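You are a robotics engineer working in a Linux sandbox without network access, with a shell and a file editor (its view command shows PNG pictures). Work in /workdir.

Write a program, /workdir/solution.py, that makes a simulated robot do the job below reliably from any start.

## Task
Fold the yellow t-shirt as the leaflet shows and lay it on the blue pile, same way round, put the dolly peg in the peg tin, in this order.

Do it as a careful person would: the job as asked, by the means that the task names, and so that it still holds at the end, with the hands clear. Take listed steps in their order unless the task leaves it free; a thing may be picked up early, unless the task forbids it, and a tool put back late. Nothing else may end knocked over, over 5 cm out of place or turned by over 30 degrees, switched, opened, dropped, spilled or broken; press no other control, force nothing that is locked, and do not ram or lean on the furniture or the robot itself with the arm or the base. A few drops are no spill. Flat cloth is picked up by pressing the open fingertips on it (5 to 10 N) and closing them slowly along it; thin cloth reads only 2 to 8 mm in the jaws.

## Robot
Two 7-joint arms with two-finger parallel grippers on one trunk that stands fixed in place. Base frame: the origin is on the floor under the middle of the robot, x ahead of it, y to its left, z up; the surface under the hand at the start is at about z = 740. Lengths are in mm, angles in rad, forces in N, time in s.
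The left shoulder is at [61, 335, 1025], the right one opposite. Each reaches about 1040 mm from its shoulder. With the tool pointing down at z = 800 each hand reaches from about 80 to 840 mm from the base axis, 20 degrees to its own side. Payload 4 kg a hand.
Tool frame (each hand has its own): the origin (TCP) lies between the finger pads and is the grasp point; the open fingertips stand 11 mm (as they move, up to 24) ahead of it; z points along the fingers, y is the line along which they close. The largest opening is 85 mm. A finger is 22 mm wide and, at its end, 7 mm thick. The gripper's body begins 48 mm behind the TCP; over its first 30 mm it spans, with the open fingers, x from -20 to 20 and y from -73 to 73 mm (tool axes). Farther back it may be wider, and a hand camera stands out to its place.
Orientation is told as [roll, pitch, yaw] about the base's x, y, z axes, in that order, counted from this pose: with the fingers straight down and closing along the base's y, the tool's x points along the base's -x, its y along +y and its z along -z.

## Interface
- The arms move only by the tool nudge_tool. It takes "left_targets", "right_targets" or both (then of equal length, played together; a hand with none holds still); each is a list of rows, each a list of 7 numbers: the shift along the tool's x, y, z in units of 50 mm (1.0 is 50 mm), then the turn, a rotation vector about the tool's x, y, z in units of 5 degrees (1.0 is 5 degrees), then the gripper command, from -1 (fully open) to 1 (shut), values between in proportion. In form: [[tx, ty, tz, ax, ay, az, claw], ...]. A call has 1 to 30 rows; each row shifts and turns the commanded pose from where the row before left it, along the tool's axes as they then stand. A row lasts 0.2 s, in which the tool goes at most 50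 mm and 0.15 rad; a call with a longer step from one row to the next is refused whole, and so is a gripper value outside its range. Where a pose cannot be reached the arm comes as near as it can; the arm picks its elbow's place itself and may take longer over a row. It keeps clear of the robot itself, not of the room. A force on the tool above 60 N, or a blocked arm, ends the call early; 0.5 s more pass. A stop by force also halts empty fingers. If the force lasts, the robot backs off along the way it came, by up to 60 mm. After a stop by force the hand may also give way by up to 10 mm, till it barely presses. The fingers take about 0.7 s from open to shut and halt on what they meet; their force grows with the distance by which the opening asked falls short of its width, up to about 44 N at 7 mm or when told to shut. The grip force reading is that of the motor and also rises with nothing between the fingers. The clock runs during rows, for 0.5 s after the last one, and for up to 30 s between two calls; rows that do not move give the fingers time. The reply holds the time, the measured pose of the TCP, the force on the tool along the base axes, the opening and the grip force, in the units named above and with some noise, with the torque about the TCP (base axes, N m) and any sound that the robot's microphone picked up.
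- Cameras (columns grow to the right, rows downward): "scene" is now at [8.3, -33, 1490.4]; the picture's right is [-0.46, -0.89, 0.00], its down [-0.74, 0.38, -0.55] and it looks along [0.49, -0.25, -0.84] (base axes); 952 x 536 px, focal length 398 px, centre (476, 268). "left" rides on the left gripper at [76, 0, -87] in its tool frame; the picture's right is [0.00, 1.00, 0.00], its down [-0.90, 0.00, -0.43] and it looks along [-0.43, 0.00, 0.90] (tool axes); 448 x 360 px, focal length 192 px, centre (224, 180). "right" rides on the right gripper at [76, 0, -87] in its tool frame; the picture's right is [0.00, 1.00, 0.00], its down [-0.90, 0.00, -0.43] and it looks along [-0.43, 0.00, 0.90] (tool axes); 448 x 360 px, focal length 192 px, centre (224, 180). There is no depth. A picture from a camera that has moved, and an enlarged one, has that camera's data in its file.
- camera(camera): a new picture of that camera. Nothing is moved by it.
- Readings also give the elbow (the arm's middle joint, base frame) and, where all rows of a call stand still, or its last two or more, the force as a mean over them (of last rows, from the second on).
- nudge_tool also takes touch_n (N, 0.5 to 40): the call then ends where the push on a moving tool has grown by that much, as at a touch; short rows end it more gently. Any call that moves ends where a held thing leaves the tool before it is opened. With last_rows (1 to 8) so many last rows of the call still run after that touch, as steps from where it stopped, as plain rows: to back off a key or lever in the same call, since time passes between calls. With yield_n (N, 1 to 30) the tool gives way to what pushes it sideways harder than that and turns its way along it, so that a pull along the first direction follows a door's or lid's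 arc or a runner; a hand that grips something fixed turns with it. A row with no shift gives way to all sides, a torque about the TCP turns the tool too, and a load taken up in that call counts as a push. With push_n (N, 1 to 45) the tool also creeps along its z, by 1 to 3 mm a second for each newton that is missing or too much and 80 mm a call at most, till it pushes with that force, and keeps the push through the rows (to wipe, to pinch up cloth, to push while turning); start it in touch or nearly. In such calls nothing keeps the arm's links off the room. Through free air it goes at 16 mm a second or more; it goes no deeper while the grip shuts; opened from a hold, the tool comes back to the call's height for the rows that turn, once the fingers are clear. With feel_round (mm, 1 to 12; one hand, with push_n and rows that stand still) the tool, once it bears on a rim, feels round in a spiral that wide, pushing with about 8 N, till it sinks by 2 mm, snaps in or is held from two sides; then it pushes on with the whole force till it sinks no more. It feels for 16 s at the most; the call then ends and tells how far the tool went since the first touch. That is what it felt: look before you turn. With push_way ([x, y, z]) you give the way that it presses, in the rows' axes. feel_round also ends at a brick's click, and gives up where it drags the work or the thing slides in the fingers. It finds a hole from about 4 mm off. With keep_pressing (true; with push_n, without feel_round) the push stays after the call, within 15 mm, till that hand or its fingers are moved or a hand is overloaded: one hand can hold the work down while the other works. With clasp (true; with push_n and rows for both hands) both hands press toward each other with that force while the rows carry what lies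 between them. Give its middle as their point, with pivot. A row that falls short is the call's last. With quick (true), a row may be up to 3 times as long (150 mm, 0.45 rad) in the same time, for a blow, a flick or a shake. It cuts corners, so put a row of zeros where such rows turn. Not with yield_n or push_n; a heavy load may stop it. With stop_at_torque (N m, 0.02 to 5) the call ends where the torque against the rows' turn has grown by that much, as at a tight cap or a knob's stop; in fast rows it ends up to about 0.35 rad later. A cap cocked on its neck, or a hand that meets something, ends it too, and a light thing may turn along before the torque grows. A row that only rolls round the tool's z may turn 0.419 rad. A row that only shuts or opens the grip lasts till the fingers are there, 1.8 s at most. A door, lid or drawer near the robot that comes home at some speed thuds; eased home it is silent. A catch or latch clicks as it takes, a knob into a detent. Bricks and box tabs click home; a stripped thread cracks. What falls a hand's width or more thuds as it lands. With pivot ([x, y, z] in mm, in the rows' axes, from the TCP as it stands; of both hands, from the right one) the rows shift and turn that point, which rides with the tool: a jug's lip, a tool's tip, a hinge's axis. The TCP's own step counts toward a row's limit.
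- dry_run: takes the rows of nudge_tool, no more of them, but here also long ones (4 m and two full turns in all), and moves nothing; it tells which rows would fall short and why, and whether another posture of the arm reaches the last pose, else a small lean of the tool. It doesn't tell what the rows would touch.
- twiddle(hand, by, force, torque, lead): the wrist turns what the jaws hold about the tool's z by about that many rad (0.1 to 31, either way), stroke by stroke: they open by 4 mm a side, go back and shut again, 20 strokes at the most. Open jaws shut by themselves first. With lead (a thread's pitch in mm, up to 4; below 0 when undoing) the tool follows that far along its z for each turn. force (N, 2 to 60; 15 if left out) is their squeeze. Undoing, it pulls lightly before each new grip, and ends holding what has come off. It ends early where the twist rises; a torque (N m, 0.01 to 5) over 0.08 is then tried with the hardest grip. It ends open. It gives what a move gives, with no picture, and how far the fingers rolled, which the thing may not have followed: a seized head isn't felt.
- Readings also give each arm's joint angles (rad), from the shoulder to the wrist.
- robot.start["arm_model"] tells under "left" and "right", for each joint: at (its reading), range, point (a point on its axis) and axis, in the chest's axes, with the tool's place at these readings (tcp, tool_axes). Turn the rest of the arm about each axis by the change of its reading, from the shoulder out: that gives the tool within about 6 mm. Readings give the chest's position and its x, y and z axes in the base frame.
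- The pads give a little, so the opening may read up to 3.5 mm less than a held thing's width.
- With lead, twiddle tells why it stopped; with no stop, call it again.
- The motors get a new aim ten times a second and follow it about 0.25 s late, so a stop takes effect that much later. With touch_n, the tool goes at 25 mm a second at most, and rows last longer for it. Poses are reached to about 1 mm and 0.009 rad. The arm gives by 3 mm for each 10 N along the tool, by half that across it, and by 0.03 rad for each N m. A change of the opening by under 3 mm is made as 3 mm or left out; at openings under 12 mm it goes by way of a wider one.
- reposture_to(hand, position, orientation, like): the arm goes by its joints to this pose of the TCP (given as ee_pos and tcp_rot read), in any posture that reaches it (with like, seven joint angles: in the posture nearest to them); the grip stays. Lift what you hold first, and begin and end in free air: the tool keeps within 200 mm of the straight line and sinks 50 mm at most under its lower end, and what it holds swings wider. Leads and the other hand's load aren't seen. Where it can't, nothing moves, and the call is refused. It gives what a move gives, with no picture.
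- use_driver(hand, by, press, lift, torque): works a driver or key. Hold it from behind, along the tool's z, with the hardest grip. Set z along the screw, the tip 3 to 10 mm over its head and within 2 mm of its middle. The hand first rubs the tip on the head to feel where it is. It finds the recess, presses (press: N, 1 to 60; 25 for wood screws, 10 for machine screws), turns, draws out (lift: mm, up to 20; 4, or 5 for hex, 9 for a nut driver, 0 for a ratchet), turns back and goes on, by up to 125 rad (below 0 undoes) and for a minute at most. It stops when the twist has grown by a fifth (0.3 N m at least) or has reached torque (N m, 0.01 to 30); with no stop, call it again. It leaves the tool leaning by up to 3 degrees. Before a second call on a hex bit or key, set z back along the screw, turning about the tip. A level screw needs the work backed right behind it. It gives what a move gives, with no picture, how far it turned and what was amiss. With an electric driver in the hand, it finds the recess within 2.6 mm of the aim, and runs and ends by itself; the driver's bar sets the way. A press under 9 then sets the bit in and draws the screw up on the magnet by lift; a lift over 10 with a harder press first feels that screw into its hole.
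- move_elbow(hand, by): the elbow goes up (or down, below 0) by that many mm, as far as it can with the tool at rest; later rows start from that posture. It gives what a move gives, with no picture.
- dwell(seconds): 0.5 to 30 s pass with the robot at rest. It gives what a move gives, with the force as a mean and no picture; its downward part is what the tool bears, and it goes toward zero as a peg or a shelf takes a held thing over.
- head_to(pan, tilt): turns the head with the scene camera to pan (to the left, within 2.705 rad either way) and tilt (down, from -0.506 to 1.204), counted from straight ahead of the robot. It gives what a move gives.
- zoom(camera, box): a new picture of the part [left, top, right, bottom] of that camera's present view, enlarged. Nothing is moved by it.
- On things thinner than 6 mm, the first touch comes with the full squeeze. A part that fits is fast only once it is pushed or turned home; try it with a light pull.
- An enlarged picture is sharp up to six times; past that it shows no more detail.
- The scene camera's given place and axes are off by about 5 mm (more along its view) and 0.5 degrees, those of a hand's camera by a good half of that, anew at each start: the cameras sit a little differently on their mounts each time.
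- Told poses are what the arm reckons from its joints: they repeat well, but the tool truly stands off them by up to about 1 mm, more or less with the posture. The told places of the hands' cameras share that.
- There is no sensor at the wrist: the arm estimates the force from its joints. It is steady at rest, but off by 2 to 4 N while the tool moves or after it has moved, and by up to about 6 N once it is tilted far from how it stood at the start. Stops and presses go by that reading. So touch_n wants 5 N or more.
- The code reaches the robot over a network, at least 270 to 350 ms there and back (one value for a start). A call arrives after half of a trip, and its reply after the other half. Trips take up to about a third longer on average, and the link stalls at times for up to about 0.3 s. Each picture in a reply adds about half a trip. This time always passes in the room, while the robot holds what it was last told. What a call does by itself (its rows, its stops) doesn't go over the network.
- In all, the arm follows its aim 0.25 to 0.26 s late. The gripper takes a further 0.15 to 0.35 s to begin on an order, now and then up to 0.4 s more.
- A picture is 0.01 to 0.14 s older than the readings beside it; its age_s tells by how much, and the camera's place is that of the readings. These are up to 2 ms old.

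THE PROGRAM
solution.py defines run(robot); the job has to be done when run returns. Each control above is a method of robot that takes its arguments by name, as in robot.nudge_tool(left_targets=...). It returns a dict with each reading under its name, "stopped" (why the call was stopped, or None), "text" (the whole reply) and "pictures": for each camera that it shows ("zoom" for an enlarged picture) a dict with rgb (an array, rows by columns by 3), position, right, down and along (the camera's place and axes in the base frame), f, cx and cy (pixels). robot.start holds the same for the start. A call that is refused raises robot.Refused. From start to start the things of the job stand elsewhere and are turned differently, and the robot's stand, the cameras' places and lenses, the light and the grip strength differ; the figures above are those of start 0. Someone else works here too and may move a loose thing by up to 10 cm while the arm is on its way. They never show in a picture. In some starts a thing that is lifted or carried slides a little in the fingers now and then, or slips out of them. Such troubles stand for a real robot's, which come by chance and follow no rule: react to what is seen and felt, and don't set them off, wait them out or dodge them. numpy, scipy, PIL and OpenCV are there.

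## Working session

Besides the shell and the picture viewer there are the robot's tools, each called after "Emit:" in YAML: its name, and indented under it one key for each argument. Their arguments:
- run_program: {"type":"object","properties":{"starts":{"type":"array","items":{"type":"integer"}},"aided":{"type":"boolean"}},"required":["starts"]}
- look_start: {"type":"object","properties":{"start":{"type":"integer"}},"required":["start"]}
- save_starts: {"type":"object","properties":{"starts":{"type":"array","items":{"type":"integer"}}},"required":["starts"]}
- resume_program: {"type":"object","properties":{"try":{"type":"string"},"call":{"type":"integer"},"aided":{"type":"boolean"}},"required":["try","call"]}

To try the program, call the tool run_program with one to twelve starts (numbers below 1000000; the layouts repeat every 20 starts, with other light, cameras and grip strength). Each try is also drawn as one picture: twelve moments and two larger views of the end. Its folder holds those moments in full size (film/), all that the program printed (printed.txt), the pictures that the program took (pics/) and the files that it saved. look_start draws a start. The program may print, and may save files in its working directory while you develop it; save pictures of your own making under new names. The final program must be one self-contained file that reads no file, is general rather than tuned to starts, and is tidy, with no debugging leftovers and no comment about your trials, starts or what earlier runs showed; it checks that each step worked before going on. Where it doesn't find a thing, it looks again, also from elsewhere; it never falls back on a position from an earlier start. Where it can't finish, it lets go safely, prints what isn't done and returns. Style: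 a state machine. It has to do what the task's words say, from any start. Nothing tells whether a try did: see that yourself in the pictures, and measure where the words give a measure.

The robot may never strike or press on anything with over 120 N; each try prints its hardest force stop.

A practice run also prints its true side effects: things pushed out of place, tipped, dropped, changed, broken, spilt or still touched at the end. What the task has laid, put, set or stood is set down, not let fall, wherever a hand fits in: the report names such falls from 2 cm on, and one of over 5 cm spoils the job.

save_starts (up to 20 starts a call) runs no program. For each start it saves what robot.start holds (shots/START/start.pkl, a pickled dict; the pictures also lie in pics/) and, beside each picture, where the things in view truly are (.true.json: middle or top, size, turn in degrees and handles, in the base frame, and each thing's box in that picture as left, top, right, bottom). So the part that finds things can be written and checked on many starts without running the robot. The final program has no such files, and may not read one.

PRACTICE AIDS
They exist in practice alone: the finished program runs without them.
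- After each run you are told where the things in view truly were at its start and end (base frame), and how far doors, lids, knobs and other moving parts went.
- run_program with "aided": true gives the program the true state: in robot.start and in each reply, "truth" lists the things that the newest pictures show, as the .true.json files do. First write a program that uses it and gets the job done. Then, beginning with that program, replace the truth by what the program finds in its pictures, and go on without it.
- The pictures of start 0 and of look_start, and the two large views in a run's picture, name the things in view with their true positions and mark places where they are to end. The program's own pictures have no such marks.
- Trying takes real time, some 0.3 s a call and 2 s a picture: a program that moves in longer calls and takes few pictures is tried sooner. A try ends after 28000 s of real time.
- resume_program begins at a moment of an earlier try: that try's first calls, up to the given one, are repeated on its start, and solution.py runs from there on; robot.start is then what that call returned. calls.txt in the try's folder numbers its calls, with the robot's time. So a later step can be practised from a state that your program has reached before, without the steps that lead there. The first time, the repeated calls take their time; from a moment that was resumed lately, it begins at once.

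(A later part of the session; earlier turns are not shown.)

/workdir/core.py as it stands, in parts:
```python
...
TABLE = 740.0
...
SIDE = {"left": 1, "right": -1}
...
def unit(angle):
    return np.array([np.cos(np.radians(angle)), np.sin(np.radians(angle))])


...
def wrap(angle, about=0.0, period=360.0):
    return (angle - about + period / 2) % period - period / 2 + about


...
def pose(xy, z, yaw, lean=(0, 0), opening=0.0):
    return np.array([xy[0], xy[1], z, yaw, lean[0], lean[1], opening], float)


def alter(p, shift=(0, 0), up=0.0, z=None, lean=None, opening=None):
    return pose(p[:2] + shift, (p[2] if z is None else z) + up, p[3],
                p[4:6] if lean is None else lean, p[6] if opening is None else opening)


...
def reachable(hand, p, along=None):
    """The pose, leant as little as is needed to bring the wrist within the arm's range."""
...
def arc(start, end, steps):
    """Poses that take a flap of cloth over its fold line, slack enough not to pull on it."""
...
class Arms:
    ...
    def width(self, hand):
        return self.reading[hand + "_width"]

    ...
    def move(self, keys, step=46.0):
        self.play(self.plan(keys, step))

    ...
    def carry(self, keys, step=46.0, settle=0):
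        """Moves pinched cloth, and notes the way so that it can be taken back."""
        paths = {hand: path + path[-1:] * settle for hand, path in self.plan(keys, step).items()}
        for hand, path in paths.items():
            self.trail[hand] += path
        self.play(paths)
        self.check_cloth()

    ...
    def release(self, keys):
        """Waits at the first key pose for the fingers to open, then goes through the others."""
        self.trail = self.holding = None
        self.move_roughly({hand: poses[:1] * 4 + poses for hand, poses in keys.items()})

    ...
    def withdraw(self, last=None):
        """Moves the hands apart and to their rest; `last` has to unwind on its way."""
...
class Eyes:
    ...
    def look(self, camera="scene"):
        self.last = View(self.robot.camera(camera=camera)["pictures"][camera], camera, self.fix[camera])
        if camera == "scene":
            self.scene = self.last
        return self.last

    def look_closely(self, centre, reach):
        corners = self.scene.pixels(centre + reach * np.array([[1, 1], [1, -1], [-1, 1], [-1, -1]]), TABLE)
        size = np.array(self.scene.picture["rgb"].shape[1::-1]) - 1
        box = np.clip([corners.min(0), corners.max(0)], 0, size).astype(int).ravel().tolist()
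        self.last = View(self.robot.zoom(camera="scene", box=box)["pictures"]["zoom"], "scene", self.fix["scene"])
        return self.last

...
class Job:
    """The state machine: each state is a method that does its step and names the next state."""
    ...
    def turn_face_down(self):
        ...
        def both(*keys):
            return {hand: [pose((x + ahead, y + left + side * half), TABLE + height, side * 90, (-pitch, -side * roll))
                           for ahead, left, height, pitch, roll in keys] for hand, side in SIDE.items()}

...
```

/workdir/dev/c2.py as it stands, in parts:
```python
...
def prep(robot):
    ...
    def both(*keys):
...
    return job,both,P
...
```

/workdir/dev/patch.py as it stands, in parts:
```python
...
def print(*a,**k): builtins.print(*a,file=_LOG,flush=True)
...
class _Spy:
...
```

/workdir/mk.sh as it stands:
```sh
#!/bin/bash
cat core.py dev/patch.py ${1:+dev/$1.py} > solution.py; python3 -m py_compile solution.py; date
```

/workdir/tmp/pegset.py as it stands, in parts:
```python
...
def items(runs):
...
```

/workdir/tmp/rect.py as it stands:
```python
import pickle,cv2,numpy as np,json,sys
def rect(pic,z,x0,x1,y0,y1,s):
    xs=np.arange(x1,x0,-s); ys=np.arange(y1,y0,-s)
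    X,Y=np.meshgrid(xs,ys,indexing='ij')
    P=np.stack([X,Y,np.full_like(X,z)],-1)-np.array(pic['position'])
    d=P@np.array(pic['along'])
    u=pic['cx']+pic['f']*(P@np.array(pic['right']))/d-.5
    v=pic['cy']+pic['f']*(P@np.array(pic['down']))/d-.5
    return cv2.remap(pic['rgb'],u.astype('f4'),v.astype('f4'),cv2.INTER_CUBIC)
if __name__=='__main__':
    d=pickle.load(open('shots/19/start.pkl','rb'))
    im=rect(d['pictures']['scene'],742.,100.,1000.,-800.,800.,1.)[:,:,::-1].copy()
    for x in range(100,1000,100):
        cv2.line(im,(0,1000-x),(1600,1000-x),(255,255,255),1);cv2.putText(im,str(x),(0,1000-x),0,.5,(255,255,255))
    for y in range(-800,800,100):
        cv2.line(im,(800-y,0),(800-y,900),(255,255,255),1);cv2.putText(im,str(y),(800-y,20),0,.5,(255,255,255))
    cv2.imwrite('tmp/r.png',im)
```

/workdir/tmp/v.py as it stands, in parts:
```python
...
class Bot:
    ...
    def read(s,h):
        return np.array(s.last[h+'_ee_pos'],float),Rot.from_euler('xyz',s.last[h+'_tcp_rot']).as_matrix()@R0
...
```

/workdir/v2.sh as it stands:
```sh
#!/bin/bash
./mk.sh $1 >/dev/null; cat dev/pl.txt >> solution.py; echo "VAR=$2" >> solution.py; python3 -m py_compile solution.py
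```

View /workdir/tmp/a.png

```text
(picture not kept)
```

```bash
cd /workdir && python3 - <<'E'
s=open('dev/c2.py').read()
s=s.replace("""        return {hand: [pose((x + ahead, y + left + side * half), TABLE + height, side * 90, (-pitch, -side * roll))
                       for ahead, left, height, pitch, roll in keys] for hand, side in SIDE.items()}""","""        return {hand: [pose((x + ahead, y + left + side * (half+sum(ex))), TABLE + height, side * 90, (-pitch, -side * roll))
                       for ahead, left, height, pitch, roll, *ex in keys] for hand, side in SIDE.items()}""")
open('dev/c2.py','w').write(s)
E
./v2.sh c2 "dict(stretch=-8,down=[((445, 0, 385, 55, 5), (250, 0, 195, 35, 5,2), (85, 0, 35, 20, 2.5,9), (48, 0, 10, 20, 0,9))])"; grep -n "pinch<" -A2 runs/026_start*/log.txt | grep -v "^--" | head -12 | cut -c1-220
```

```text
runs/026_start180/log.txt:64:pinch<turn_face_down t=57.6 real=281 
runs/026_start180/log.txt-65-    l [695.4 106.6 743.  116.1   0.    0.    0. ] tip[696.5 104.4 742.8] F[-1.7, -0.7, 7.0] w7.7 g2.1 j[0.32, 1.15, -0.05, 0.81, 0.04, 1.18, 0.75] 
runs/026_start180/log.txt-66-    r [ 704.  -204.   743.  -113.7    0.     0.     0. ] tip[ 705.  -202.2  743.3] F[-0.6, 0.8, 7.0] w3.8 g18.6 j[0.17, 1.1, -0.06, 0.93, 0.05, 1.1, 0.94]
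runs/026_start180/log.txt:67:pinch<turn_face_down t=59.3 real=338 
runs/026_start180/log.txt-68-    l [695.4 106.6 752.  116.1   0.    0.    0. ] tip[695.3 108.6 746.7] F[1.0, 0.0, -0.4] w3.5 g19.2 j[0.31, 1.14, -0.05, 0.83, 0.05, 1.17, 0.76] 
runs/026_start180/log.txt-69-    r [ 704.  -204.   752.  -113.7    0.     0.     0. ] tip[ 703.6 -205.3  746.6] F[0.9, 0.8, 2.1] w3.8 g18.0 j[0.17, 1.09, -0.05, 0.94, 0.06, 1.11, 0.94]
runs/026_start180/log.txt:97:pinch<fold_side<fold_right t=94.6 real=672 
runs/026_start180/log.txt-98-    l [ 390.  -213.6  747.6  116.3  -11.1   22.4    0. ] tip[ 392.6 -216.7  746.7] F[-0.3, 0.1, 7.0] w2.8 g17.8 j[1.03, 0.85, 0.05, 1.67, -0.43, 0.2, 0.52] 
runs/026_start180/log.txt-99-    r [ 710.3 -148.   744.5   -0.5   -8.     0.1    0. ] tip[ 711.9 -146.4  744.4] F[-1.5, 1.7, 6.8] w2.4 g20.9 j[0.11, 1.09, -0.43, 1.06, 0.52, 0.95, 2.54]
runs/026_start180/log.txt:100:pinch<fold_side<fold_right t=95.6 real=685 
runs/026_start180/log.txt-101-    l [ 390.  -213.6  756.6  116.3  -11.1   22.4    0. ] tip[ 388.3 -212.2  752. ] F[-0.5, 0.2, -0.6] w2.8 g18.3 j[1.04, 0.83, 0.06, 1.69, -0.44, 0.21, 0.5] 
runs/026_start180/log.txt-102-    r [ 710.3 -148.   753.5   -0.5   -8.     0.1    0. ] tip[ 709.4 -149.9  748.5] F[-0.2, -0.6, 0.4] w2.4 g20.9 j[0.11, 1.08, -0.43, 1.07, 0.52, 0.96, 2.54]
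```

Emit:
resume_program:
  try: "027_start8303"
  call: 13
  aided: true

```text
start 8303: the program ran to its end; ended at 47 s after 6 calls; force stops 0; side effects: none; picture: runs/048_start8303/film.png
truly, at the start (base frame, mm): yellow t-shirt middle [578.0, -29.0, 742.0], its own corners (two of the hem, then the upper outer ends) [[349.0, 140.0, 742.0], [345.0, -193.0, 742.0], [690.0, -283.0, 743.0], [696.0, 222.0, 743.0]], the middle of its top edge [781.0, -32.0, 742.0], 100% lying open; dolly peg middle [383.0, 363.0, 748.0], turned -163.0 degrees; peg tin top [665.0, -500.0, 744.0], turned -90.0 degrees; folded blue t-shirt middle [459.0, -515.0, 771.0], turned -86.0 degrees; folded blue t-shirt middle [460.0, -509.0, 750.0], turned -88.0 degrees; peg tin middle [665.0, -500.0, 757.0], turned -90.0 degrees
truly, at the end (base frame, mm): yellow t-shirt middle [521.0, -4.0, 744.0], its own corners (two of the hem, then the upper outer ends) [[746.0, 160.0, 742.0], [744.0, -165.0, 742.0], [422.0, -250.0, 748.0], [412.0, 239.0, 752.0]], the middle of its top edge [334.0, -8.0, 742.0], 99% lying open; dolly peg middle [383.0, 363.0, 748.0], turned -163.0 degrees; peg tin top [665.0, -500.0, 744.0], turned -90.0 degrees; folded blue t-shirt middle [459.0, -515.0, 771.0], turned -86.0 degrees; folded blue t-shirt middle [460.0, -509.0, 750.0], turned -88.0 degrees; peg tin middle [665.0, -500.0, 757.0], turned -90.0 degrees
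```

Emit:
resume_program:
  try: "027_start301"
  call: 13
  aided: true

```text
start 301: the program ran to its end; ended at 49 s after 6 calls; force stops 0; side effects: none; picture: runs/049_start301/film.png
truly, at the start (base frame, mm): yellow t-shirt middle [472.0, 58.0, 742.0], its own corners (two of the hem, then the upper outer ends) [[228.0, 205.0, 742.0], [255.0, -127.0, 742.0], [607.0, -184.0, 743.0], [565.0, 319.0, 743.0]], the middle of its top edge [674.0, 75.0, 742.0], 100% lying open; dolly peg middle [427.0, 313.0, 748.0], turned -19.0 degrees; peg tin top [565.0, -400.0, 744.0], turned -90.0 degrees; peg tin middle [565.0, -400.0, 757.0], turned -90.0 degrees; folded blue t-shirt middle [383.0, -426.0, 771.0], turned -89.0 degrees; leaflet middle [805.0, -50.0, 873.0], turned -93.0 degrees; folded blue t-shirt middle [382.0, -423.0, 750.0], turned -92.0 degrees
truly, at the end (base frame, mm): yellow t-shirt middle [437.0, -9.0, 743.0], its own corners (two of the hem, then the upper outer ends) [[663.0, 154.0, 742.0], [655.0, -166.0, 742.0], [331.0, -252.0, 753.0], [325.0, 238.0, 746.0]], the middle of its top edge [248.0, -11.0, 742.0], 99% lying open; dolly peg middle [427.0, 313.0, 748.0], turned -19.0 degrees; peg tin top [565.0, -400.0, 744.0], turned -90.0 degrees; folded blue t-shirt middle [383.0, -426.0, 771.0], turned -89.0 degrees; folded blue t-shirt middle [382.0, -423.0, 750.0], turned -92.0 degrees; peg tin middle [565.0, -400.0, 757.0], turned -90.0 degrees
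```

Emit:
resume_program:
  try: "027_start6313"
  call: 32
  aided: true

```text
start 6313: the program ran to its end; ended at 72 s after 6 calls; force stops 0; side effects: none; picture: runs/050_start6313/film.png
truly, at the start (base frame, mm): yellow t-shirt middle [440.0, 64.0, 742.0], its own corners (two of the hem, then the upper outer ends) [[195.0, 209.0, 742.0], [224.0, -122.0, 742.0], [576.0, -178.0, 743.0], [532.0, 325.0, 743.0]], the middle of its top edge [642.0, 81.0, 742.0], 100% lying open; dolly peg middle [304.0, 363.0, 748.0], turned 109.0 degrees; peg tin top [565.0, -350.0, 744.0], turned -90.0 degrees; folded blue t-shirt middle [366.0, -313.0, 771.0], turned -74.0 degrees; folded blue t-shirt middle [364.0, -304.0, 750.0], turned -77.0 degrees; leaflet middle [819.0, 61.0, 873.0], turned -89.0 degrees; peg tin middle [565.0, -350.0, 757.0], turned -90.0 degrees
truly, at the end (base frame, mm): yellow t-shirt middle [417.0, 66.0, 744.0], its own corners (two of the hem, then the upper outer ends) [[644.0, 229.0, 742.0], [641.0, -99.0, 742.0], [303.0, -178.0, 747.0], [315.0, 265.0, 741.0]], the middle of its top edge [224.0, 72.0, 742.0], 97% lying open; dolly peg middle [569.0, 379.0, 748.0], turned 90.0 degrees; peg tin top [565.0, -350.0, 744.0], turned -90.0 degrees; folded blue t-shirt middle [366.0, -313.0, 771.0], turned -74.0 degrees; folded blue t-shirt middle [364.0, -304.0, 750.0], turned -77.0 degrees; peg tin middle [565.0, -350.0, 757.0], turned -90.0 degrees
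```

```bash
cd /workdir && ls runs | tail -4; python3 tmp/top.py '0[45][089]' 1900 1.2 i=-1;  grep -h SHAPE runs/04[89]*/log.txt runs/050*/log.txt
```

```text
047_start6313
048_start8303
049_start301
050_start6313
SHAPE a 0.3 mid -7 w 327 len 425 area 150 | L 234 163 R 231 163
SHAPE a -1.1 mid 1 w 326 len 434 area 151 | L 230 163 R 225 162
SHAPE a -0.6 mid 71 w 328 len 441 area 149 | L 196 163 R 223 164
```

View /workdir/tmp/a.png

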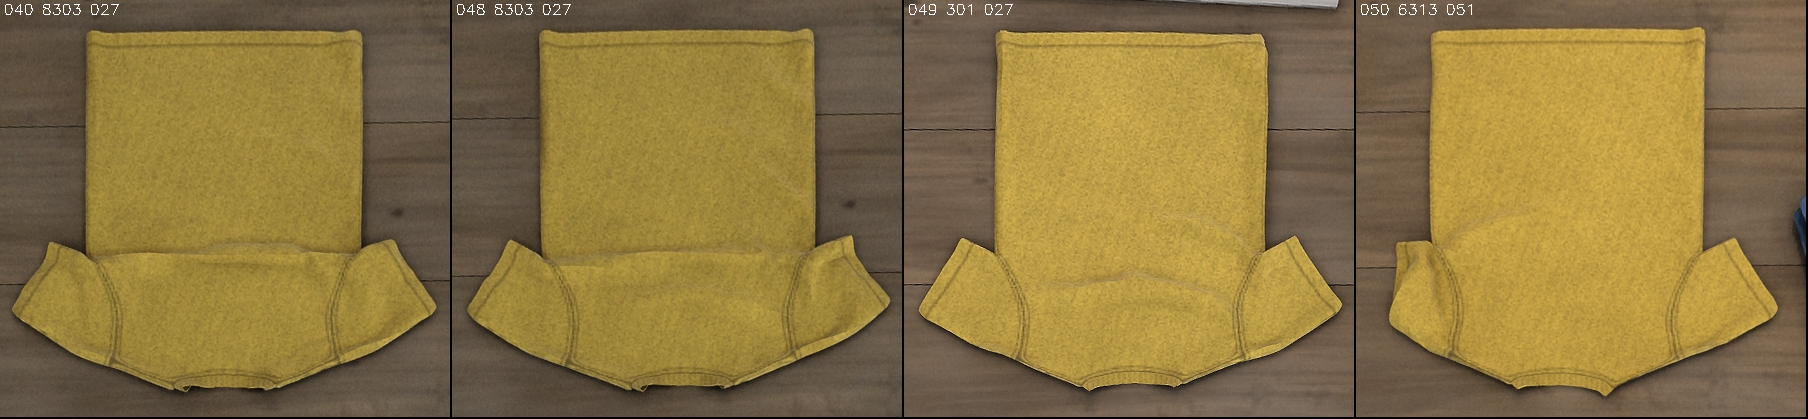

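```bash
cd /workdir && ls runs/027_start6313 runs/027_start6313/film; grep -l "left the tool" runs/*/log.txt runs/*/printed.txt 2>/dev/null | wc -l; grep -H "left the tool" runs/*/log.txt runs/*/printed.txt 2>/dev/null | cut -c1-230 | head -40; ls -d runs/* | wc -l
```

```text
runs/027_start6313:
calls.txt
film
film.png
pics
printed.txt
solution.py

runs/027_start6313/film:
00_0s.png
01_9s.png
02_36s.png
03_51s.png
04_95s.png
05_128s.png
06_178s.png
07_217s.png
08_288s.png
09_301s.png
10_357s.png
11_358s.png
12
runs/008_start15/log.txt:   TEXT fold ['stopped in row 3 (right hand): the held thing left the tool; the commanded pose is now the measured one']
runs/008_start3/log.txt:   TEXT lift ['stopped in row 12 (left hand): the held thing left the tool; the commanded pose is now the measured one']
runs/024_start140/log.txt:   TEXT pinch stopped in row 1 (right hand): the held thing left the tool; the commanded pose is now the measured one ['stopped in row 1 (right hand): the held thing left the tool; the commanded pose is n
runs/024_start156/log.txt:   TEXT pinch stopped in row 1 (right hand): the held thing left the tool; the commanded pose is now the measured one ['stopped in row 1 (right hand): the held thing left the tool; the commanded pose is n
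runs/025_start164/log.txt:   TEXT pinch<fold_hem stopped in row 6 (left hand): the held thing left the tool; the commanded pose is now the measured one ['stopped in row 6 (left hand): the held thing left the tool; the commanded po
runs/025_start164/log.txt:Could not fold its hem up to the collar: stopped in row 6 (left hand): the held thing left the tool; the commanded pose is now the measured one
runs/025_start167/log.txt:   TEXT pinch<fold_hem stopped in row 6 (right hand): the held thing left the tool; the commanded pose is now the measured one ['stopped in row 6 (right hand): the held thing left the tool; the commanded 
runs/025_start167/log.txt:Could not fold its hem up to the collar: stopped in row 6 (right hand): the held thing left the tool; the commanded pose is now the measured one
runs/025_start178/log.txt:   TEXT AFTER stopped in row 2 (right hand): the held thing left the tool; the commanded pose is now the measured one ['stopped in row 2 (right hand): the held thing left the tool; the commanded pose is n
runs/037_start7317/log.txt:   TEXT carry stopped in row 8 (left hand): the held thing left the tool; the commanded pose is now the measured one ['stopped in row 8 (left hand): the held thing left the tool; the commanded pose is no
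runs/039_start7317/log.txt:   TEXT carry stopped in row 7 (left hand): the held thing left the tool; the commanded pose is now the measured one ['stopped in row 7 (left hand): the held thing left the tool; the commanded pose is no
runs/025_start178/printed.txt:<run_path>.Trouble: stopped in row 2 (right hand): the held thing left the tool; the commanded pose is now the measured one
runs/037_start7317/printed.txt:<run_path>.Trouble: stopped in row 8 (left hand): the held thing left the tool; the commanded pose is now the measured one
runs/039_start7317/printed.txt:<run_path>.Trouble: stopped in row 7 (left hand): the held thing left the tool; the commanded pose is now the measured one
206
```

```bash
cd /workdir && grep -H "Could not" runs/0[12]*/log.txt runs/02*/printed.txt 2>/dev/null | cut -c1-200 | head -50; python3 tmp/top.py '027' 1900 1.6 i=6
```

```text
runs/013_start46/log.txt:Could not fold its left side in: a hand fell short
runs/013_start46/log.txt:Could not fold its left side in: a hand fell short
runs/013_start46/log.txt:Could not check that it lies square on the pile: the folded shirt is not to be seen
runs/013_start46/log.txt:Could not check that it lies square on the pile: the folded shirt is not to be seen
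runs/013_start46/log.txt:Could not check that it lies square on the pile: the folded shirt is not to be seen
runs/013_start46/log.txt:Could not check that it lies square on the pile: the folded shirt is not to be seen
runs/013_start51/log.txt:Could not find the peg: a hand fell short
runs/013_start51/log.txt:Could not find the peg: a hand fell short
runs/013_start51/log.txt:Could not find the peg: a hand fell short
runs/013_start51/log.txt:Could not find the peg: a hand fell short
runs/013_start51/log.txt:Could not find the peg: a hand fell short
runs/013_start51/log.txt:Could not find the peg: a hand fell short
runs/013_start51/log.txt:Could not find the peg: a hand fell short
runs/013_start51/log.txt:Could not find the peg: a hand fell short
runs/013_start52/log.txt:Could not put the peg in the tin: the peg is not under the hand
runs/013_start52/log.txt:Could not put the peg in the tin: the peg is not under the hand
runs/013_start52/log.txt:Could not put the peg in the tin: the peg is not under the hand
runs/013_start52/log.txt:Could not put the peg in the tin: the peg is not under the hand
runs/013_start54/log.txt:Could not turn it over onto the pile: stopped in row 6 (left hand): the force on the tool passed its limit at 78 N (the readings are from after the stop); the commanded pose i
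runs/013_start54/log.txt:Could not turn it over onto the pile: a hand fell short
runs/013_start54/log.txt:Could not turn it over onto the pile: stopped in row 6 (left hand): the force on the tool passed its limit at 79 N (the readings are from after the stop); the commanded pose i
runs/013_start54/log.txt:Could not turn it over onto the pile: a hand fell short
runs/015_start68/log.txt:Could not fold its left side in: that side still sticks out
runs/015_start68/log.txt:Could not fold its left side in: that side still sticks out
runs/015_start68/log.txt:Could not fold its left side in: that side still sticks out
runs/015_start68/log.txt:Could not fold its left side in: that side still sticks out
runs/020_start94/log.txt:Could not turn it over onto the pile: a hand fell short
runs/020_start94/log.txt:Could not turn it over onto the pile: a hand fell short
runs/020_start94/log.txt:Could not turn it over onto the pile: a hand fell short
runs/020_start94/log.txt:Could not turn it over onto the pile: a hand fell short
runs/021_start113/log.txt:Could not fold its left side in: the shirt has been moved
runs/021_start113/log.txt:Could not fold its left side in: the shirt has been moved
runs/021_start113/log.txt:Could not fold its left side in: the shirt has been moved
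runs/021_start113/log.txt:Could not fold its left side in: the shirt has been moved
runs/021_start116/log.txt:Could not fold its right side in: that side still sticks out
runs/025_start162/log.txt:Could not put the peg in the tin: the peg is not under the hand
runs/025_start162/log.txt:Could not find the peg: the peg is not to be seen
runs/025_start162/log.txt:Could not put the peg in the tin: the peg is not under the hand
runs/025_start162/log.txt:Could not find the peg: the peg is not to be seen
runs/025_start162/log.txt:Could not put the peg in the tin: the peg is not under the hand
runs/025_start162/log.txt:Could not find the peg: the peg is not to be seen
runs/025_start162/log.txt:Could not put the peg in the tin: the peg is not under the hand
runs/025_start164/log.txt:Could not fold its hem up to the collar: stopped in row 6 (left hand): the held thing left the tool; the commanded pose is now the measured one
runs/025_start167/log.txt:Could not fold its hem up to the collar: stopped in row 6 (right hand): the held thing left the tool; the commanded pose is now the measured one
runs/025_start170/log.txt:Could not bring the peg within reach of the right hand: stopped in row 4 (left hand): the force on the tool passed its limit at 60 N (the readings are from after the stop); t
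runs/027_start8303/printed.txt:Could not fold its right side in: that side still sticks out
```

View /workdir/tmp/a.png

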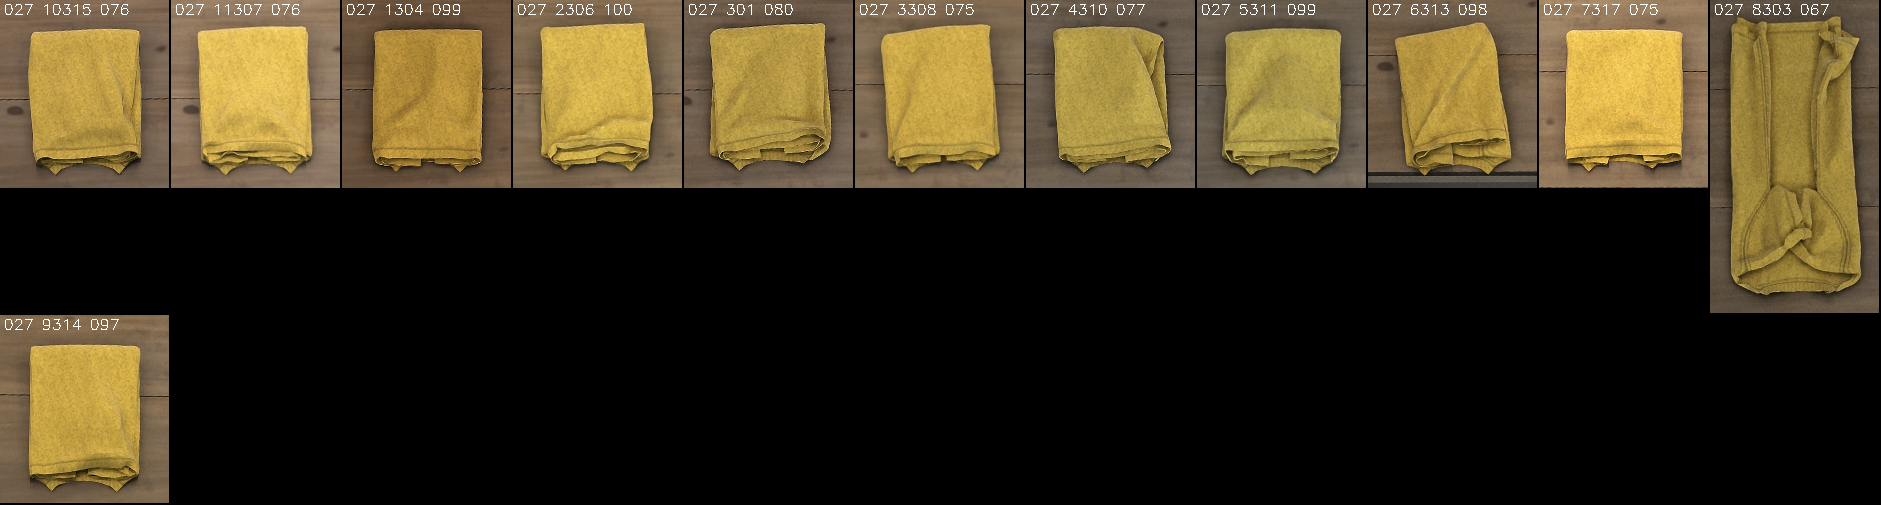

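```bash
cd /workdir && python3 tmp/top.py '027' 1900 1.3 i=1,2,4 6313 4310 | head; cat runs/027_start6313/calls.txt | sed -n 46,70p | cut -c1-250
```

```text
46 102.9 s nudge_tool
47 104.2 s nudge_tool
48 107.3 s nudge_tool
49 112.2 s nudge_tool
50 121.8 s reposture_to
51 123.0 s reposture_to
52 123.3 s zoom
53 124.0 s zoom
54 128.1 s nudge_tool
55 128.4 s camera
56 130.9 s nudge_tool
57 134.9 s nudge_tool
58 136.0 s nudge_tool
59 140.1 s nudge_tool
60 144.0 s nudge_tool
61 147.9 s nudge_tool
62 158.1 s reposture_to
63 159.6 s reposture_to
64 159.9 s zoom
65 160.6 s zoom
66 166.5 s nudge_tool
67 166.9 s camera
68 168.8 s nudge_tool
69 177.6 s nudge_tool
70 179.5 s nudge_tool
```

View /workdir/tmp/a.png

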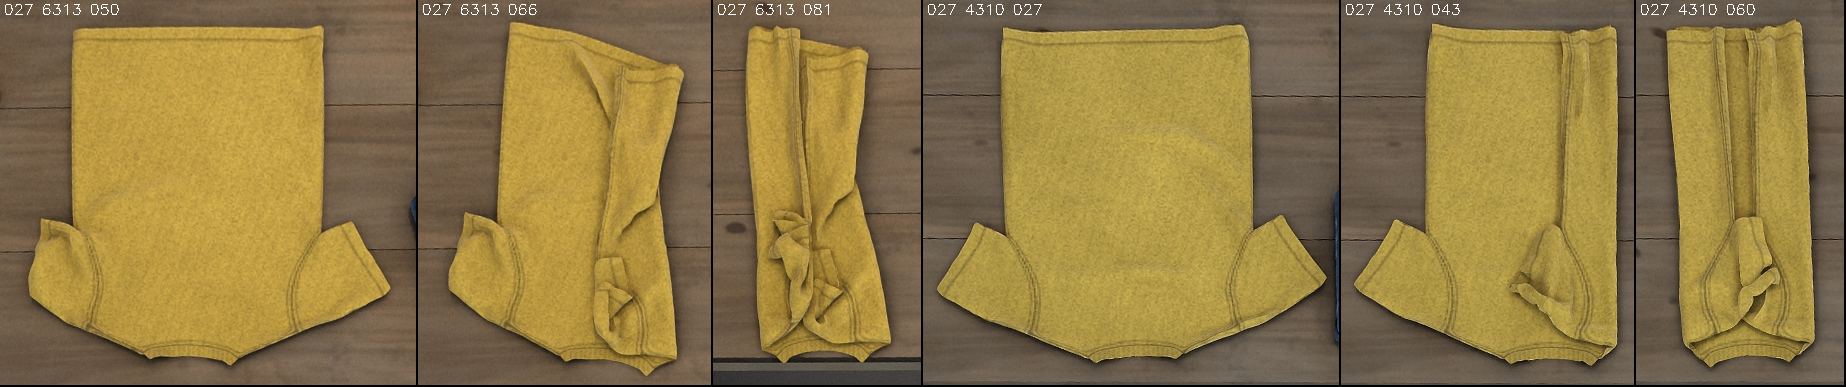

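```bash
cd /workdir && python3 tmp/top.py '02[4567]' 1900 2.6 i=4
```

```text
(no output)
```

View /workdir/tmp/a.png

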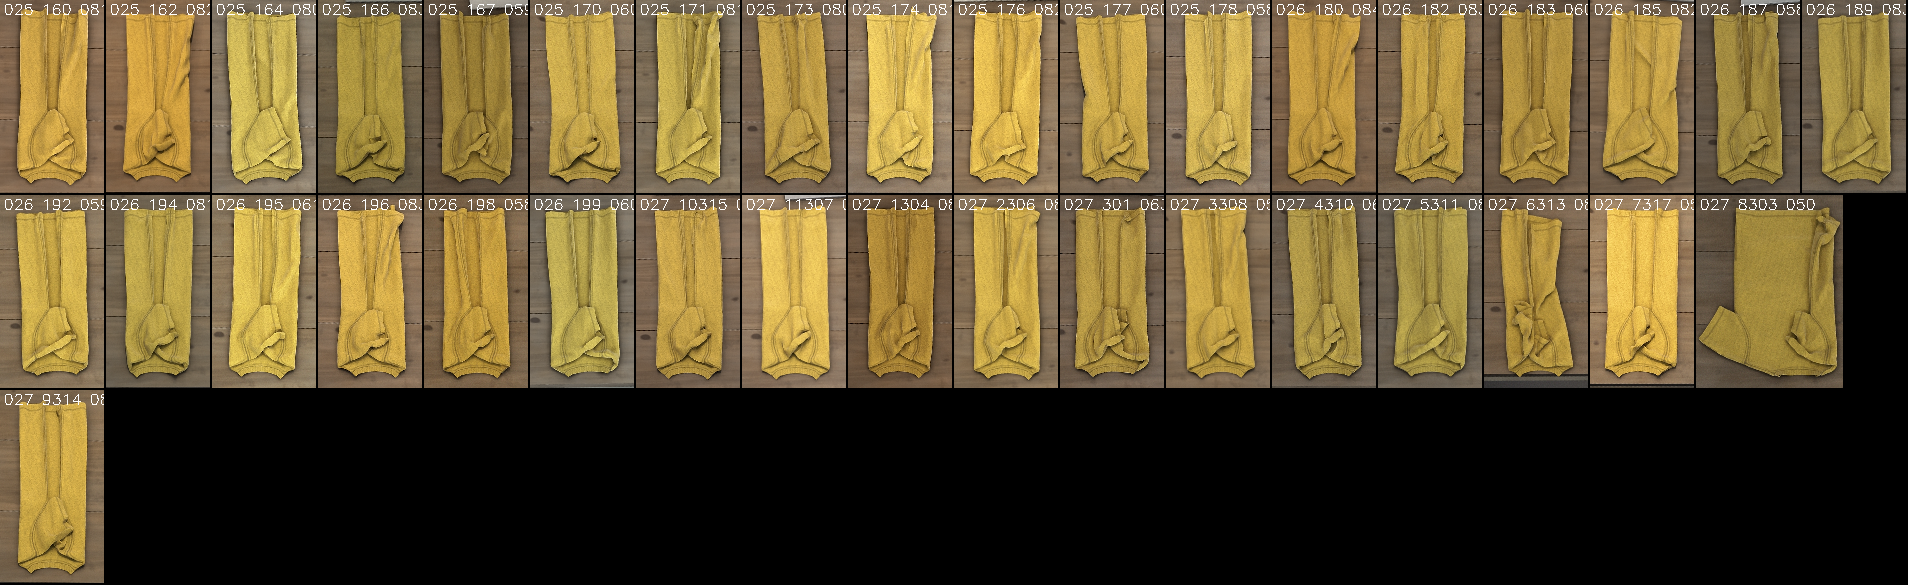

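```bash
cd /workdir && cat > dev/d1.py <<'E'
def run(robot):
    robot.start.setdefault('pictures',{})
    for h in SIDE: robot.start['pictures'].setdefault(h,dict(right=[1,0,0],down=[0,1,0],along=[0,0,1],position=[0,0,0],cx=0,cy=0))
    job=Job(_Spy(robot)); arms,eyes=job.arms,job.eyes
    for h in SIDE: arms.now[h][6]=0; print(h,arms.now[h],arms.width(h),arms.reading[h+'_ft_force'])
    def snap():
        eyes.look(); eyes.look_closely(np.array([400.,60]),260); eyes.look('left'); eyes.look('right')
    snap()
    keys={}
    for hand in SIDE:
        way=unit(wrap(arms.now[hand][3]+90,100,180))
        p = alter(reachable(hand, arms.now[hand]), 4 * way, up=7, opening=22)
        keys[hand] = [p, alter(p, 25 * way, up=14), alter(p, 35 * way, up=100)]
    arms.release({h:k[:1] for h,k in keys.items()}); snap()
    arms.move({h:k[1:2] for h,k in keys.items()}); snap()
    arms.move({h:k[2:] for h,k in keys.items()}); snap()
    arms.withdraw(last='right'); snap()
E
./mk.sh d1
```

```text
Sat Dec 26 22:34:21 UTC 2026
```

Emit:
resume_program:
  try: "027_start6313"
  call: 59
  aided: true

```text
start 6313: the program ran to its end; ended at 166 s after 26 calls; force stops 0; side effects: none; picture: runs/051_start6313/film.png
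truly, at the start (base frame, mm): yellow t-shirt middle [440.0, 64.0, 742.0], its own corners (two of the hem, then the upper outer ends) [[195.0, 209.0, 742.0], [224.0, -122.0, 742.0], [576.0, -178.0, 743.0], [532.0, 325.0, 743.0]], the middle of its top edge [642.0, 81.0, 742.0], 100% lying open; dolly peg middle [304.0, 363.0, 748.0], turned 109.0 degrees; peg tin top [565.0, -350.0, 744.0], turned -90.0 degrees; folded blue t-shirt middle [366.0, -313.0, 771.0], turned -74.0 degrees; folded blue t-shirt middle [364.0, -304.0, 750.0], turned -77.0 degrees; leaflet middle [819.0, 61.0, 873.0], turned -89.0 degrees; peg tin middle [565.0, -350.0, 757.0], turned -90.0 degrees
truly, at the end (base frame, mm): yellow t-shirt middle [395.0, 87.0, 750.0], its own corners (two of the hem, then the upper outer ends) [[634.0, 103.0, 750.0], [588.0, 78.0, 755.0], [295.0, 87.0, 758.0], [351.0, 130.0, 781.0]], the middle of its top edge [214.0, 84.0, 742.0], 42% lying open; dolly peg middle [569.0, 379.0, 748.0], turned 90.0 degrees; peg tin top [565.0, -350.0, 744.0], turned -90.0 degrees; folded blue t-shirt middle [366.0, -313.0, 771.0], turned -74.0 degrees; folded blue t-shirt middle [364.0, -304.0, 750.0], turned -77.0 degrees; peg tin middle [565.0, -350.0, 757.0], turned -90.0 degrees
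```

```bash
cd /workdir && sed -n 36,52p runs/027_start6313/calls.txt; echo; sed -n 17,32p runs/027_start4310/calls.txt; cat runs/027_start6313/printed.txt; head -5 runs/051_start6313/log.txt
```

```text
36 67.8 s nudge_tool
37 72.4 s reposture_to
38 78.7 s reposture_to
39 79.1 s zoom
40 79.8 s zoom
41 83.6 s nudge_tool
42 83.9 s camera
43 87.1 s nudge_tool
44 94.9 s nudge_tool
45 96.0 s nudge_tool
46 102.9 s nudge_tool
47 104.2 s nudge_tool
48 107.3 s nudge_tool
49 112.2 s nudge_tool
50 121.8 s reposture_to
51 123.0 s reposture_to
52 123.3 s zoom

17 44.5 s nudge_tool
18 48.7 s reposture_to
19 53.7 s reposture_to
20 54.0 s zoom
21 54.7 s zoom
22 59.0 s nudge_tool
23 59.3 s camera
24 62.5 s nudge_tool
25 71.1 s nudge_tool
26 72.7 s nudge_tool
27 76.7 s nudge_tool
28 79.3 s nudge_tool
29 83.2 s nudge_tool
30 91.5 s reposture_to
31 92.7 s reposture_to
32 93.0 s zoom
left [632.5 116.7 754.4  -3.  -10.1 -39.6   0. ] 2.5 [-1.5, 0.2, -0.5]
right [ 289.6   95.4  759.3 -237.1  -16.4  -20.2    0. ] 2.8 [2.3, 1.1, 0.4]
TRUTH {'name': 'yellow t-shirt', 'centre': [396.0, 85.0, 750.0], 'corners': [[217.0, -4.0, 742.0], [589.0, -2.0, 745.0], [639.0, 153.0, 747.0], [221.0, 160.0, 745.0]], 'top_z': 789.0, 'own_corners': [[647.0, 115.0, 757.0], [591.0, 76.0, 755.0], [296.0, 85.0, 749.0], [319.0, 101.0, 789.0]], 'lies_open': 0.42, 'neck': [215.0, 84.0, 742.0]}
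TRUTH {'name': 'dolly peg', 'centre': [569.0, 379.0, 748.0], 'yaw': 90.0, 'tilt': 0, 'foot_top_z': [740.0, 756.0]}
TRUTH {'name': 'yellow t-shirt', 'centre': [396.0, 85.0, 750.0], 'corners': [[217.0, -4.0, 742.0], [589.0, -2.0, 745.0], [639.0, 153.0, 747.0], [221.0, 160.0, 745.0]], 'top_z': 789.0, 'own_corners': [[647.0, 115.0, 757.0], [591.0, 76.0, 755.0], [296.0, 85.0, 749.0], [319.0, 101.0, 789.0]], 'lies_open': 0.42, 'neck': [215.0, 84.0, 742.0]}
```

Emit:
resume_program:
  try: "027_start6313"
  call: 46
  aided: true

```text
start 6313: the program ran to its end; ended at 134 s after 26 calls; force stops 0; side effects: none; picture: runs/052_start6313/film.png
truly, at the start (base frame, mm): yellow t-shirt middle [440.0, 64.0, 742.0], its own corners (two of the hem, then the upper outer ends) [[195.0, 209.0, 742.0], [224.0, -122.0, 742.0], [576.0, -178.0, 743.0], [532.0, 325.0, 743.0]], the middle of its top edge [642.0, 81.0, 742.0], 100% lying open; dolly peg middle [304.0, 363.0, 748.0], turned 109.0 degrees; peg tin top [565.0, -350.0, 744.0], turned -90.0 degrees; folded blue t-shirt middle [366.0, -313.0, 771.0], turned -74.0 degrees; folded blue t-shirt middle [364.0, -304.0, 750.0], turned -77.0 degrees; leaflet middle [819.0, 61.0, 873.0], turned -89.0 degrees; peg tin middle [565.0, -350.0, 757.0], turned -90.0 degrees
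truly, at the end (base frame, mm): yellow t-shirt middle [408.0, 106.0, 747.0], its own corners (two of the hem, then the upper outer ends) [[657.0, 210.0, 749.0], [585.0, 28.0, 751.0], [308.0, 75.0, 764.0], [339.0, 276.0, 741.0]], the middle of its top edge [227.0, 79.0, 742.0], 63% lying open; dolly peg middle [569.0, 379.0, 748.0], turned 90.0 degrees; peg tin top [565.0, -350.0, 744.0], turned -90.0 degrees; folded blue t-shirt middle [366.0, -313.0, 771.0], turned -74.0 degrees; folded blue t-shirt middle [364.0, -304.0, 750.0], turned -77.0 degrees; peg tin middle [565.0, -350.0, 757.0], turned -90.0 degrees
```

```bash
cd /workdir && cat runs/052_start6313/log.txt | grep -v "dolly peg" | sed 's/.*own_corners/own/' | uniq | cut -c1-200; python3 - <<'E'
import glob,cv2,numpy as np
fs=sorted(glob.glob('runs/052_start6313/pics/*.png'))
print(len(fs),[f.split('/')[-1] for f in fs[-22:]])
rows=[]
for k in('zoom','left','right'):
    g=[f for f in fs if k in f][-5:]
    rows.append(np.hstack([cv2.resize(cv2.imread(f),(380,305)) for f in g]))
cv2.imwrite('tmp/a.png',np.vstack(rows))
E
```

```text
left [307.9  71.2 767.5 236.3 -11.4  12.2   0. ] 2.8 [2.9, 0.0, 1.3]
right [631.6   0.2 759.6   0.3 -13.7  32.    0. ] 2.8 [-0.9, -0.9, -2.1]
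own': [[658.0, 216.0, 742.0], [645.0, -2.0, 760.0], [324.0, 79.0, 764.0], [339.0, 276.0, 741.0]], 'lies_open': 0.7, 'neck': [231.0, 75.0, 742.0]}
move_roughly<release<_rel t=107.5 real=212 
    l [304.6  73.4 774.5 236.3 -11.4  12.2  22. ] tip[302.   73.6 773.8] F[1.5, -0.1, 0.5] w22.0 g0.1 j[1.04, 0.48, 0.3, 2.47, -2.08, 0.16, 0.29] 
    r [631.6   4.2 766.6   0.3 -14.1  31.6  22. ] tip[631.5   3.6 766.5] F[1.6, 0.2, -2.0] w22.0 g0.1 j[0.76, 1.32, -0.17, 0.55, 0.71, 1.56, 2.21]
own': [[657.0, 211.0, 747.0], [606.0, -3.0, 758.0], [318.0, 74.0, 774.0], [339.0, 276.0, 741.0]], 'lies_open': 0.68, 'neck': [230.0, 76.0, 742.0]}
 t=111.2 real=243 
    l [283.8  87.2 788.5 236.3  -9.4  10.   22. ] tip[284.5  86.9 789.4] F[1.9, -0.4, -0.5] w22.0 g0.0 j[0.66, 0.4, -0.21, 2.46, -2.03, -0.1, 0.21] 
    r [631.4  29.2 780.6   0.3 -16.4  29.   22. ] tip[631.8  29.3 780.7] F[-0.2, -0.9, -1.5] w22.0 g0.0 j[0.78, 1.31, -0.17, 0.53, 0.71, 1.55, 2.2]
own': [[657.0, 210.0, 748.0], [585.0, 14.0, 752.0], [299.0, 88.0, 789.0], [339.0, 276.0, 741.0]], 'lies_open': 0.64, 'neck': [228.0, 78.0, 742.0]}
 t=114.9 real=276 
    l [275.5  92.8 874.5 236.3 -11.4  12.2  22. ] tip[275.3  93.4 874.3] F[1.3, 0.0, -2.0] w22.0 g0.1 j[-0.04, 0.18, -0.97, 2.39, -2.68, -0.39, 0.86] 
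    r [631.4  39.2 866.6   0.3 -18.7  26.4  22. ] tip[630.5  38.9 865.4] F[0.8, -0.2, -3.9] w22.0 g0.0 j[0.78, 1.15, -0.18, 0.58, 0.71, 1.57, 2.22]
own': [[657.0, 210.0, 749.0], [585.0, 28.0, 751.0], [308.0, 75.0, 764.0], [339.0, 276.0, 741.0]], 'lies_open': 0.63, 'neck': [227.0, 79.0, 742.0]}
move_roughly<withdraw t=121.2 real=291 
    l [275.5 172.8 880.  236.3  -7.6   9.8  22. ] tip[275.5 172.1 880.1] F[-0.9, 0.1, -0.1] w22.0 g0.0 j[-0.84, 0.27, -1.56, 2.42, -2.71, -0.54, 1.12] 
    r [ 400. -500.  880.  -90.    0.    0.   30.] tip[ 397.5 -498.4  882.1] F[-1.0, 3.4, -1.5] w30.8 g0.0 j[-0.5, 0.34, -0.04, 1.95, 0.02, 0.85, 2.01]
own': [[657.0, 210.0, 749.0], [585.0, 28.0, 751.0], [308.0, 75.0, 764.0], [339.0, 276.0, 741.0]], 'lies_open': 0.63, 'neck': [227.0, 79.0, 742.0]}
20 ['065_scene.png', '066_zoom.png', '067_left.png', '068_right.png', '070_scene.png', '071_zoom.png', '072_left.png', '073_right.png', '075_scene.png', '076_zoom.png', '077_left.png', '078_right.png', '080_scene.png', '081_zoom.png', '082_left.png', '083_right.png', '088_scene.png', '089_zoom.png', '090_left.png', '091_right.png']
```

View /workdir/tmp/a.png

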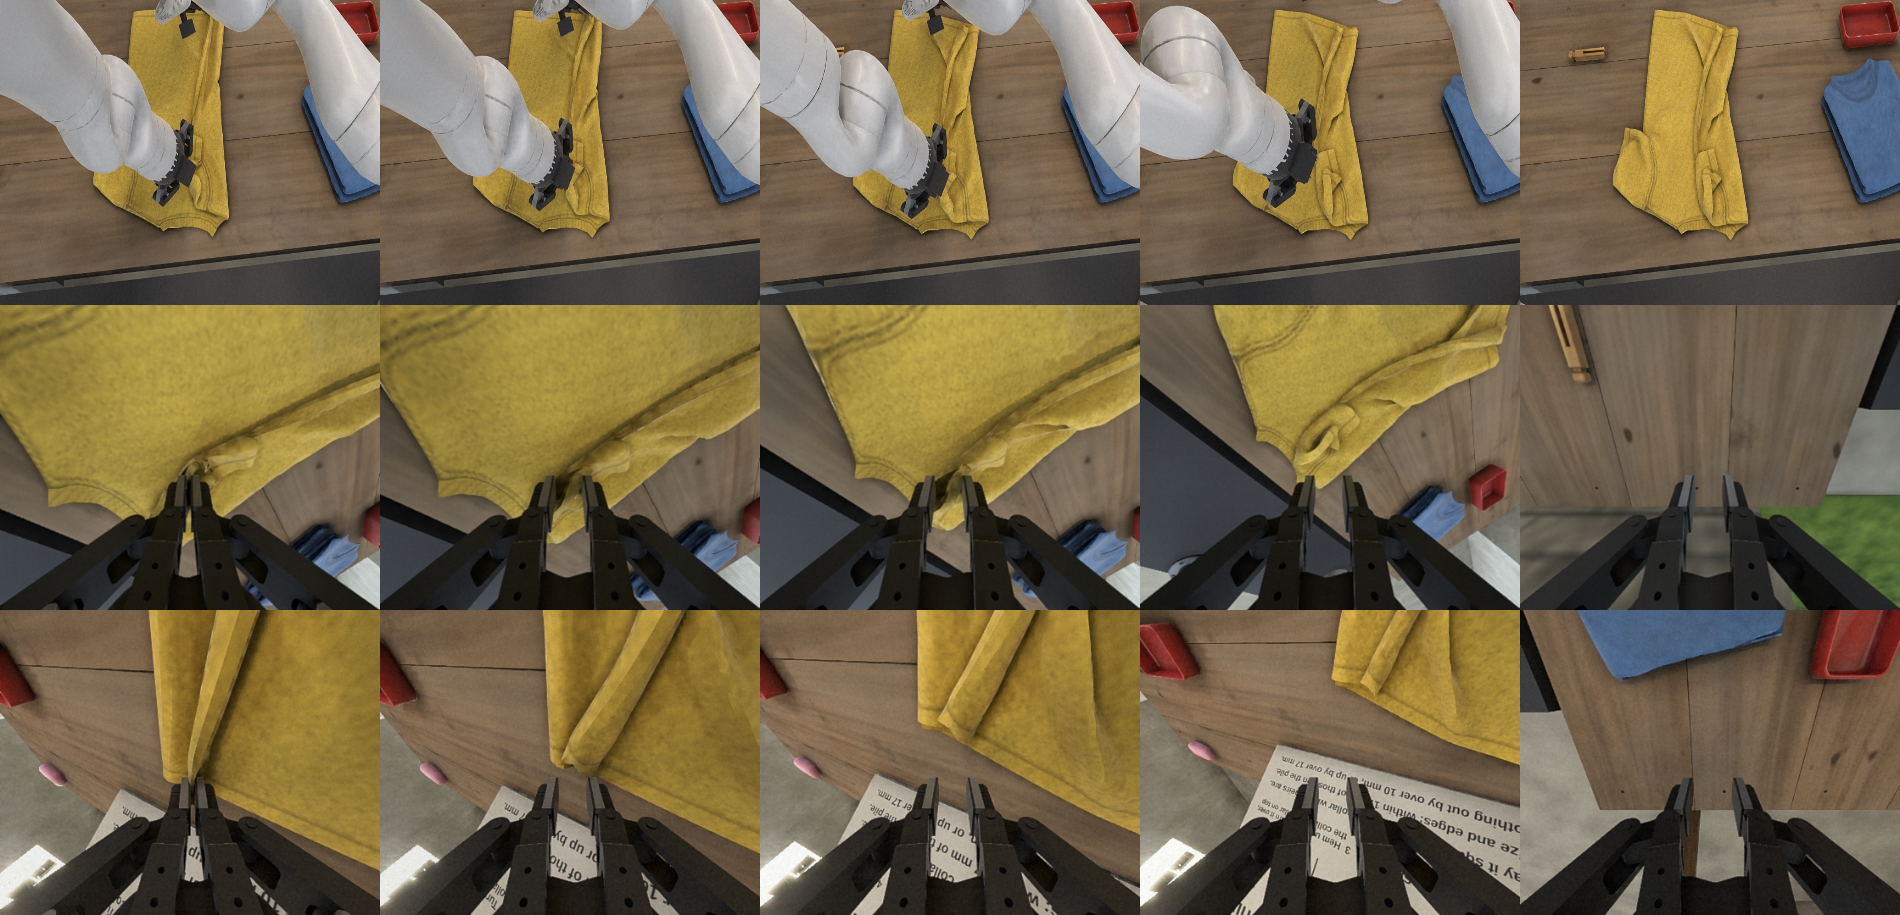

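```bash
cd /workdir && cat > dev/d2.py <<'E'
def run(robot):
    robot.start.setdefault('pictures',{})
    for h in SIDE: robot.start['pictures'].setdefault(h,dict(right=[1,0,0],down=[0,1,0],along=[0,0,1],position=[0,0,0],cx=0,cy=0))
    job=Job(_Spy(robot)); arms,eyes=job.arms,job.eyes
    for h in SIDE: arms.now[h][6]=0; print(h,arms.now[h],arms.width(h),arms.reading[h+'_ft_force'])
    def snap():
        eyes.look(); eyes.look_closely(np.array([380.,-60]),200); eyes.look('left'); eyes.look('right')
    snap()
    arms.trail={h:[arms.now[h]] for h in SIDE}
    ends={'left':pose((307.9,76),752,239,(-16,19)),'right':pose((631.6,2),754,0.3,(-8,40))}
    paths={h:arc(alter(arms.now[h],up=-6),ends[h],16) for h in SIDE}
    for a,b in((0,4),(4,8),(8,12),(12,16)):
        arms.carry({h:p[a:b] for h,p in paths.items()}); snap()
E
./mk.sh d2
```

```text
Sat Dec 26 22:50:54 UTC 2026
```

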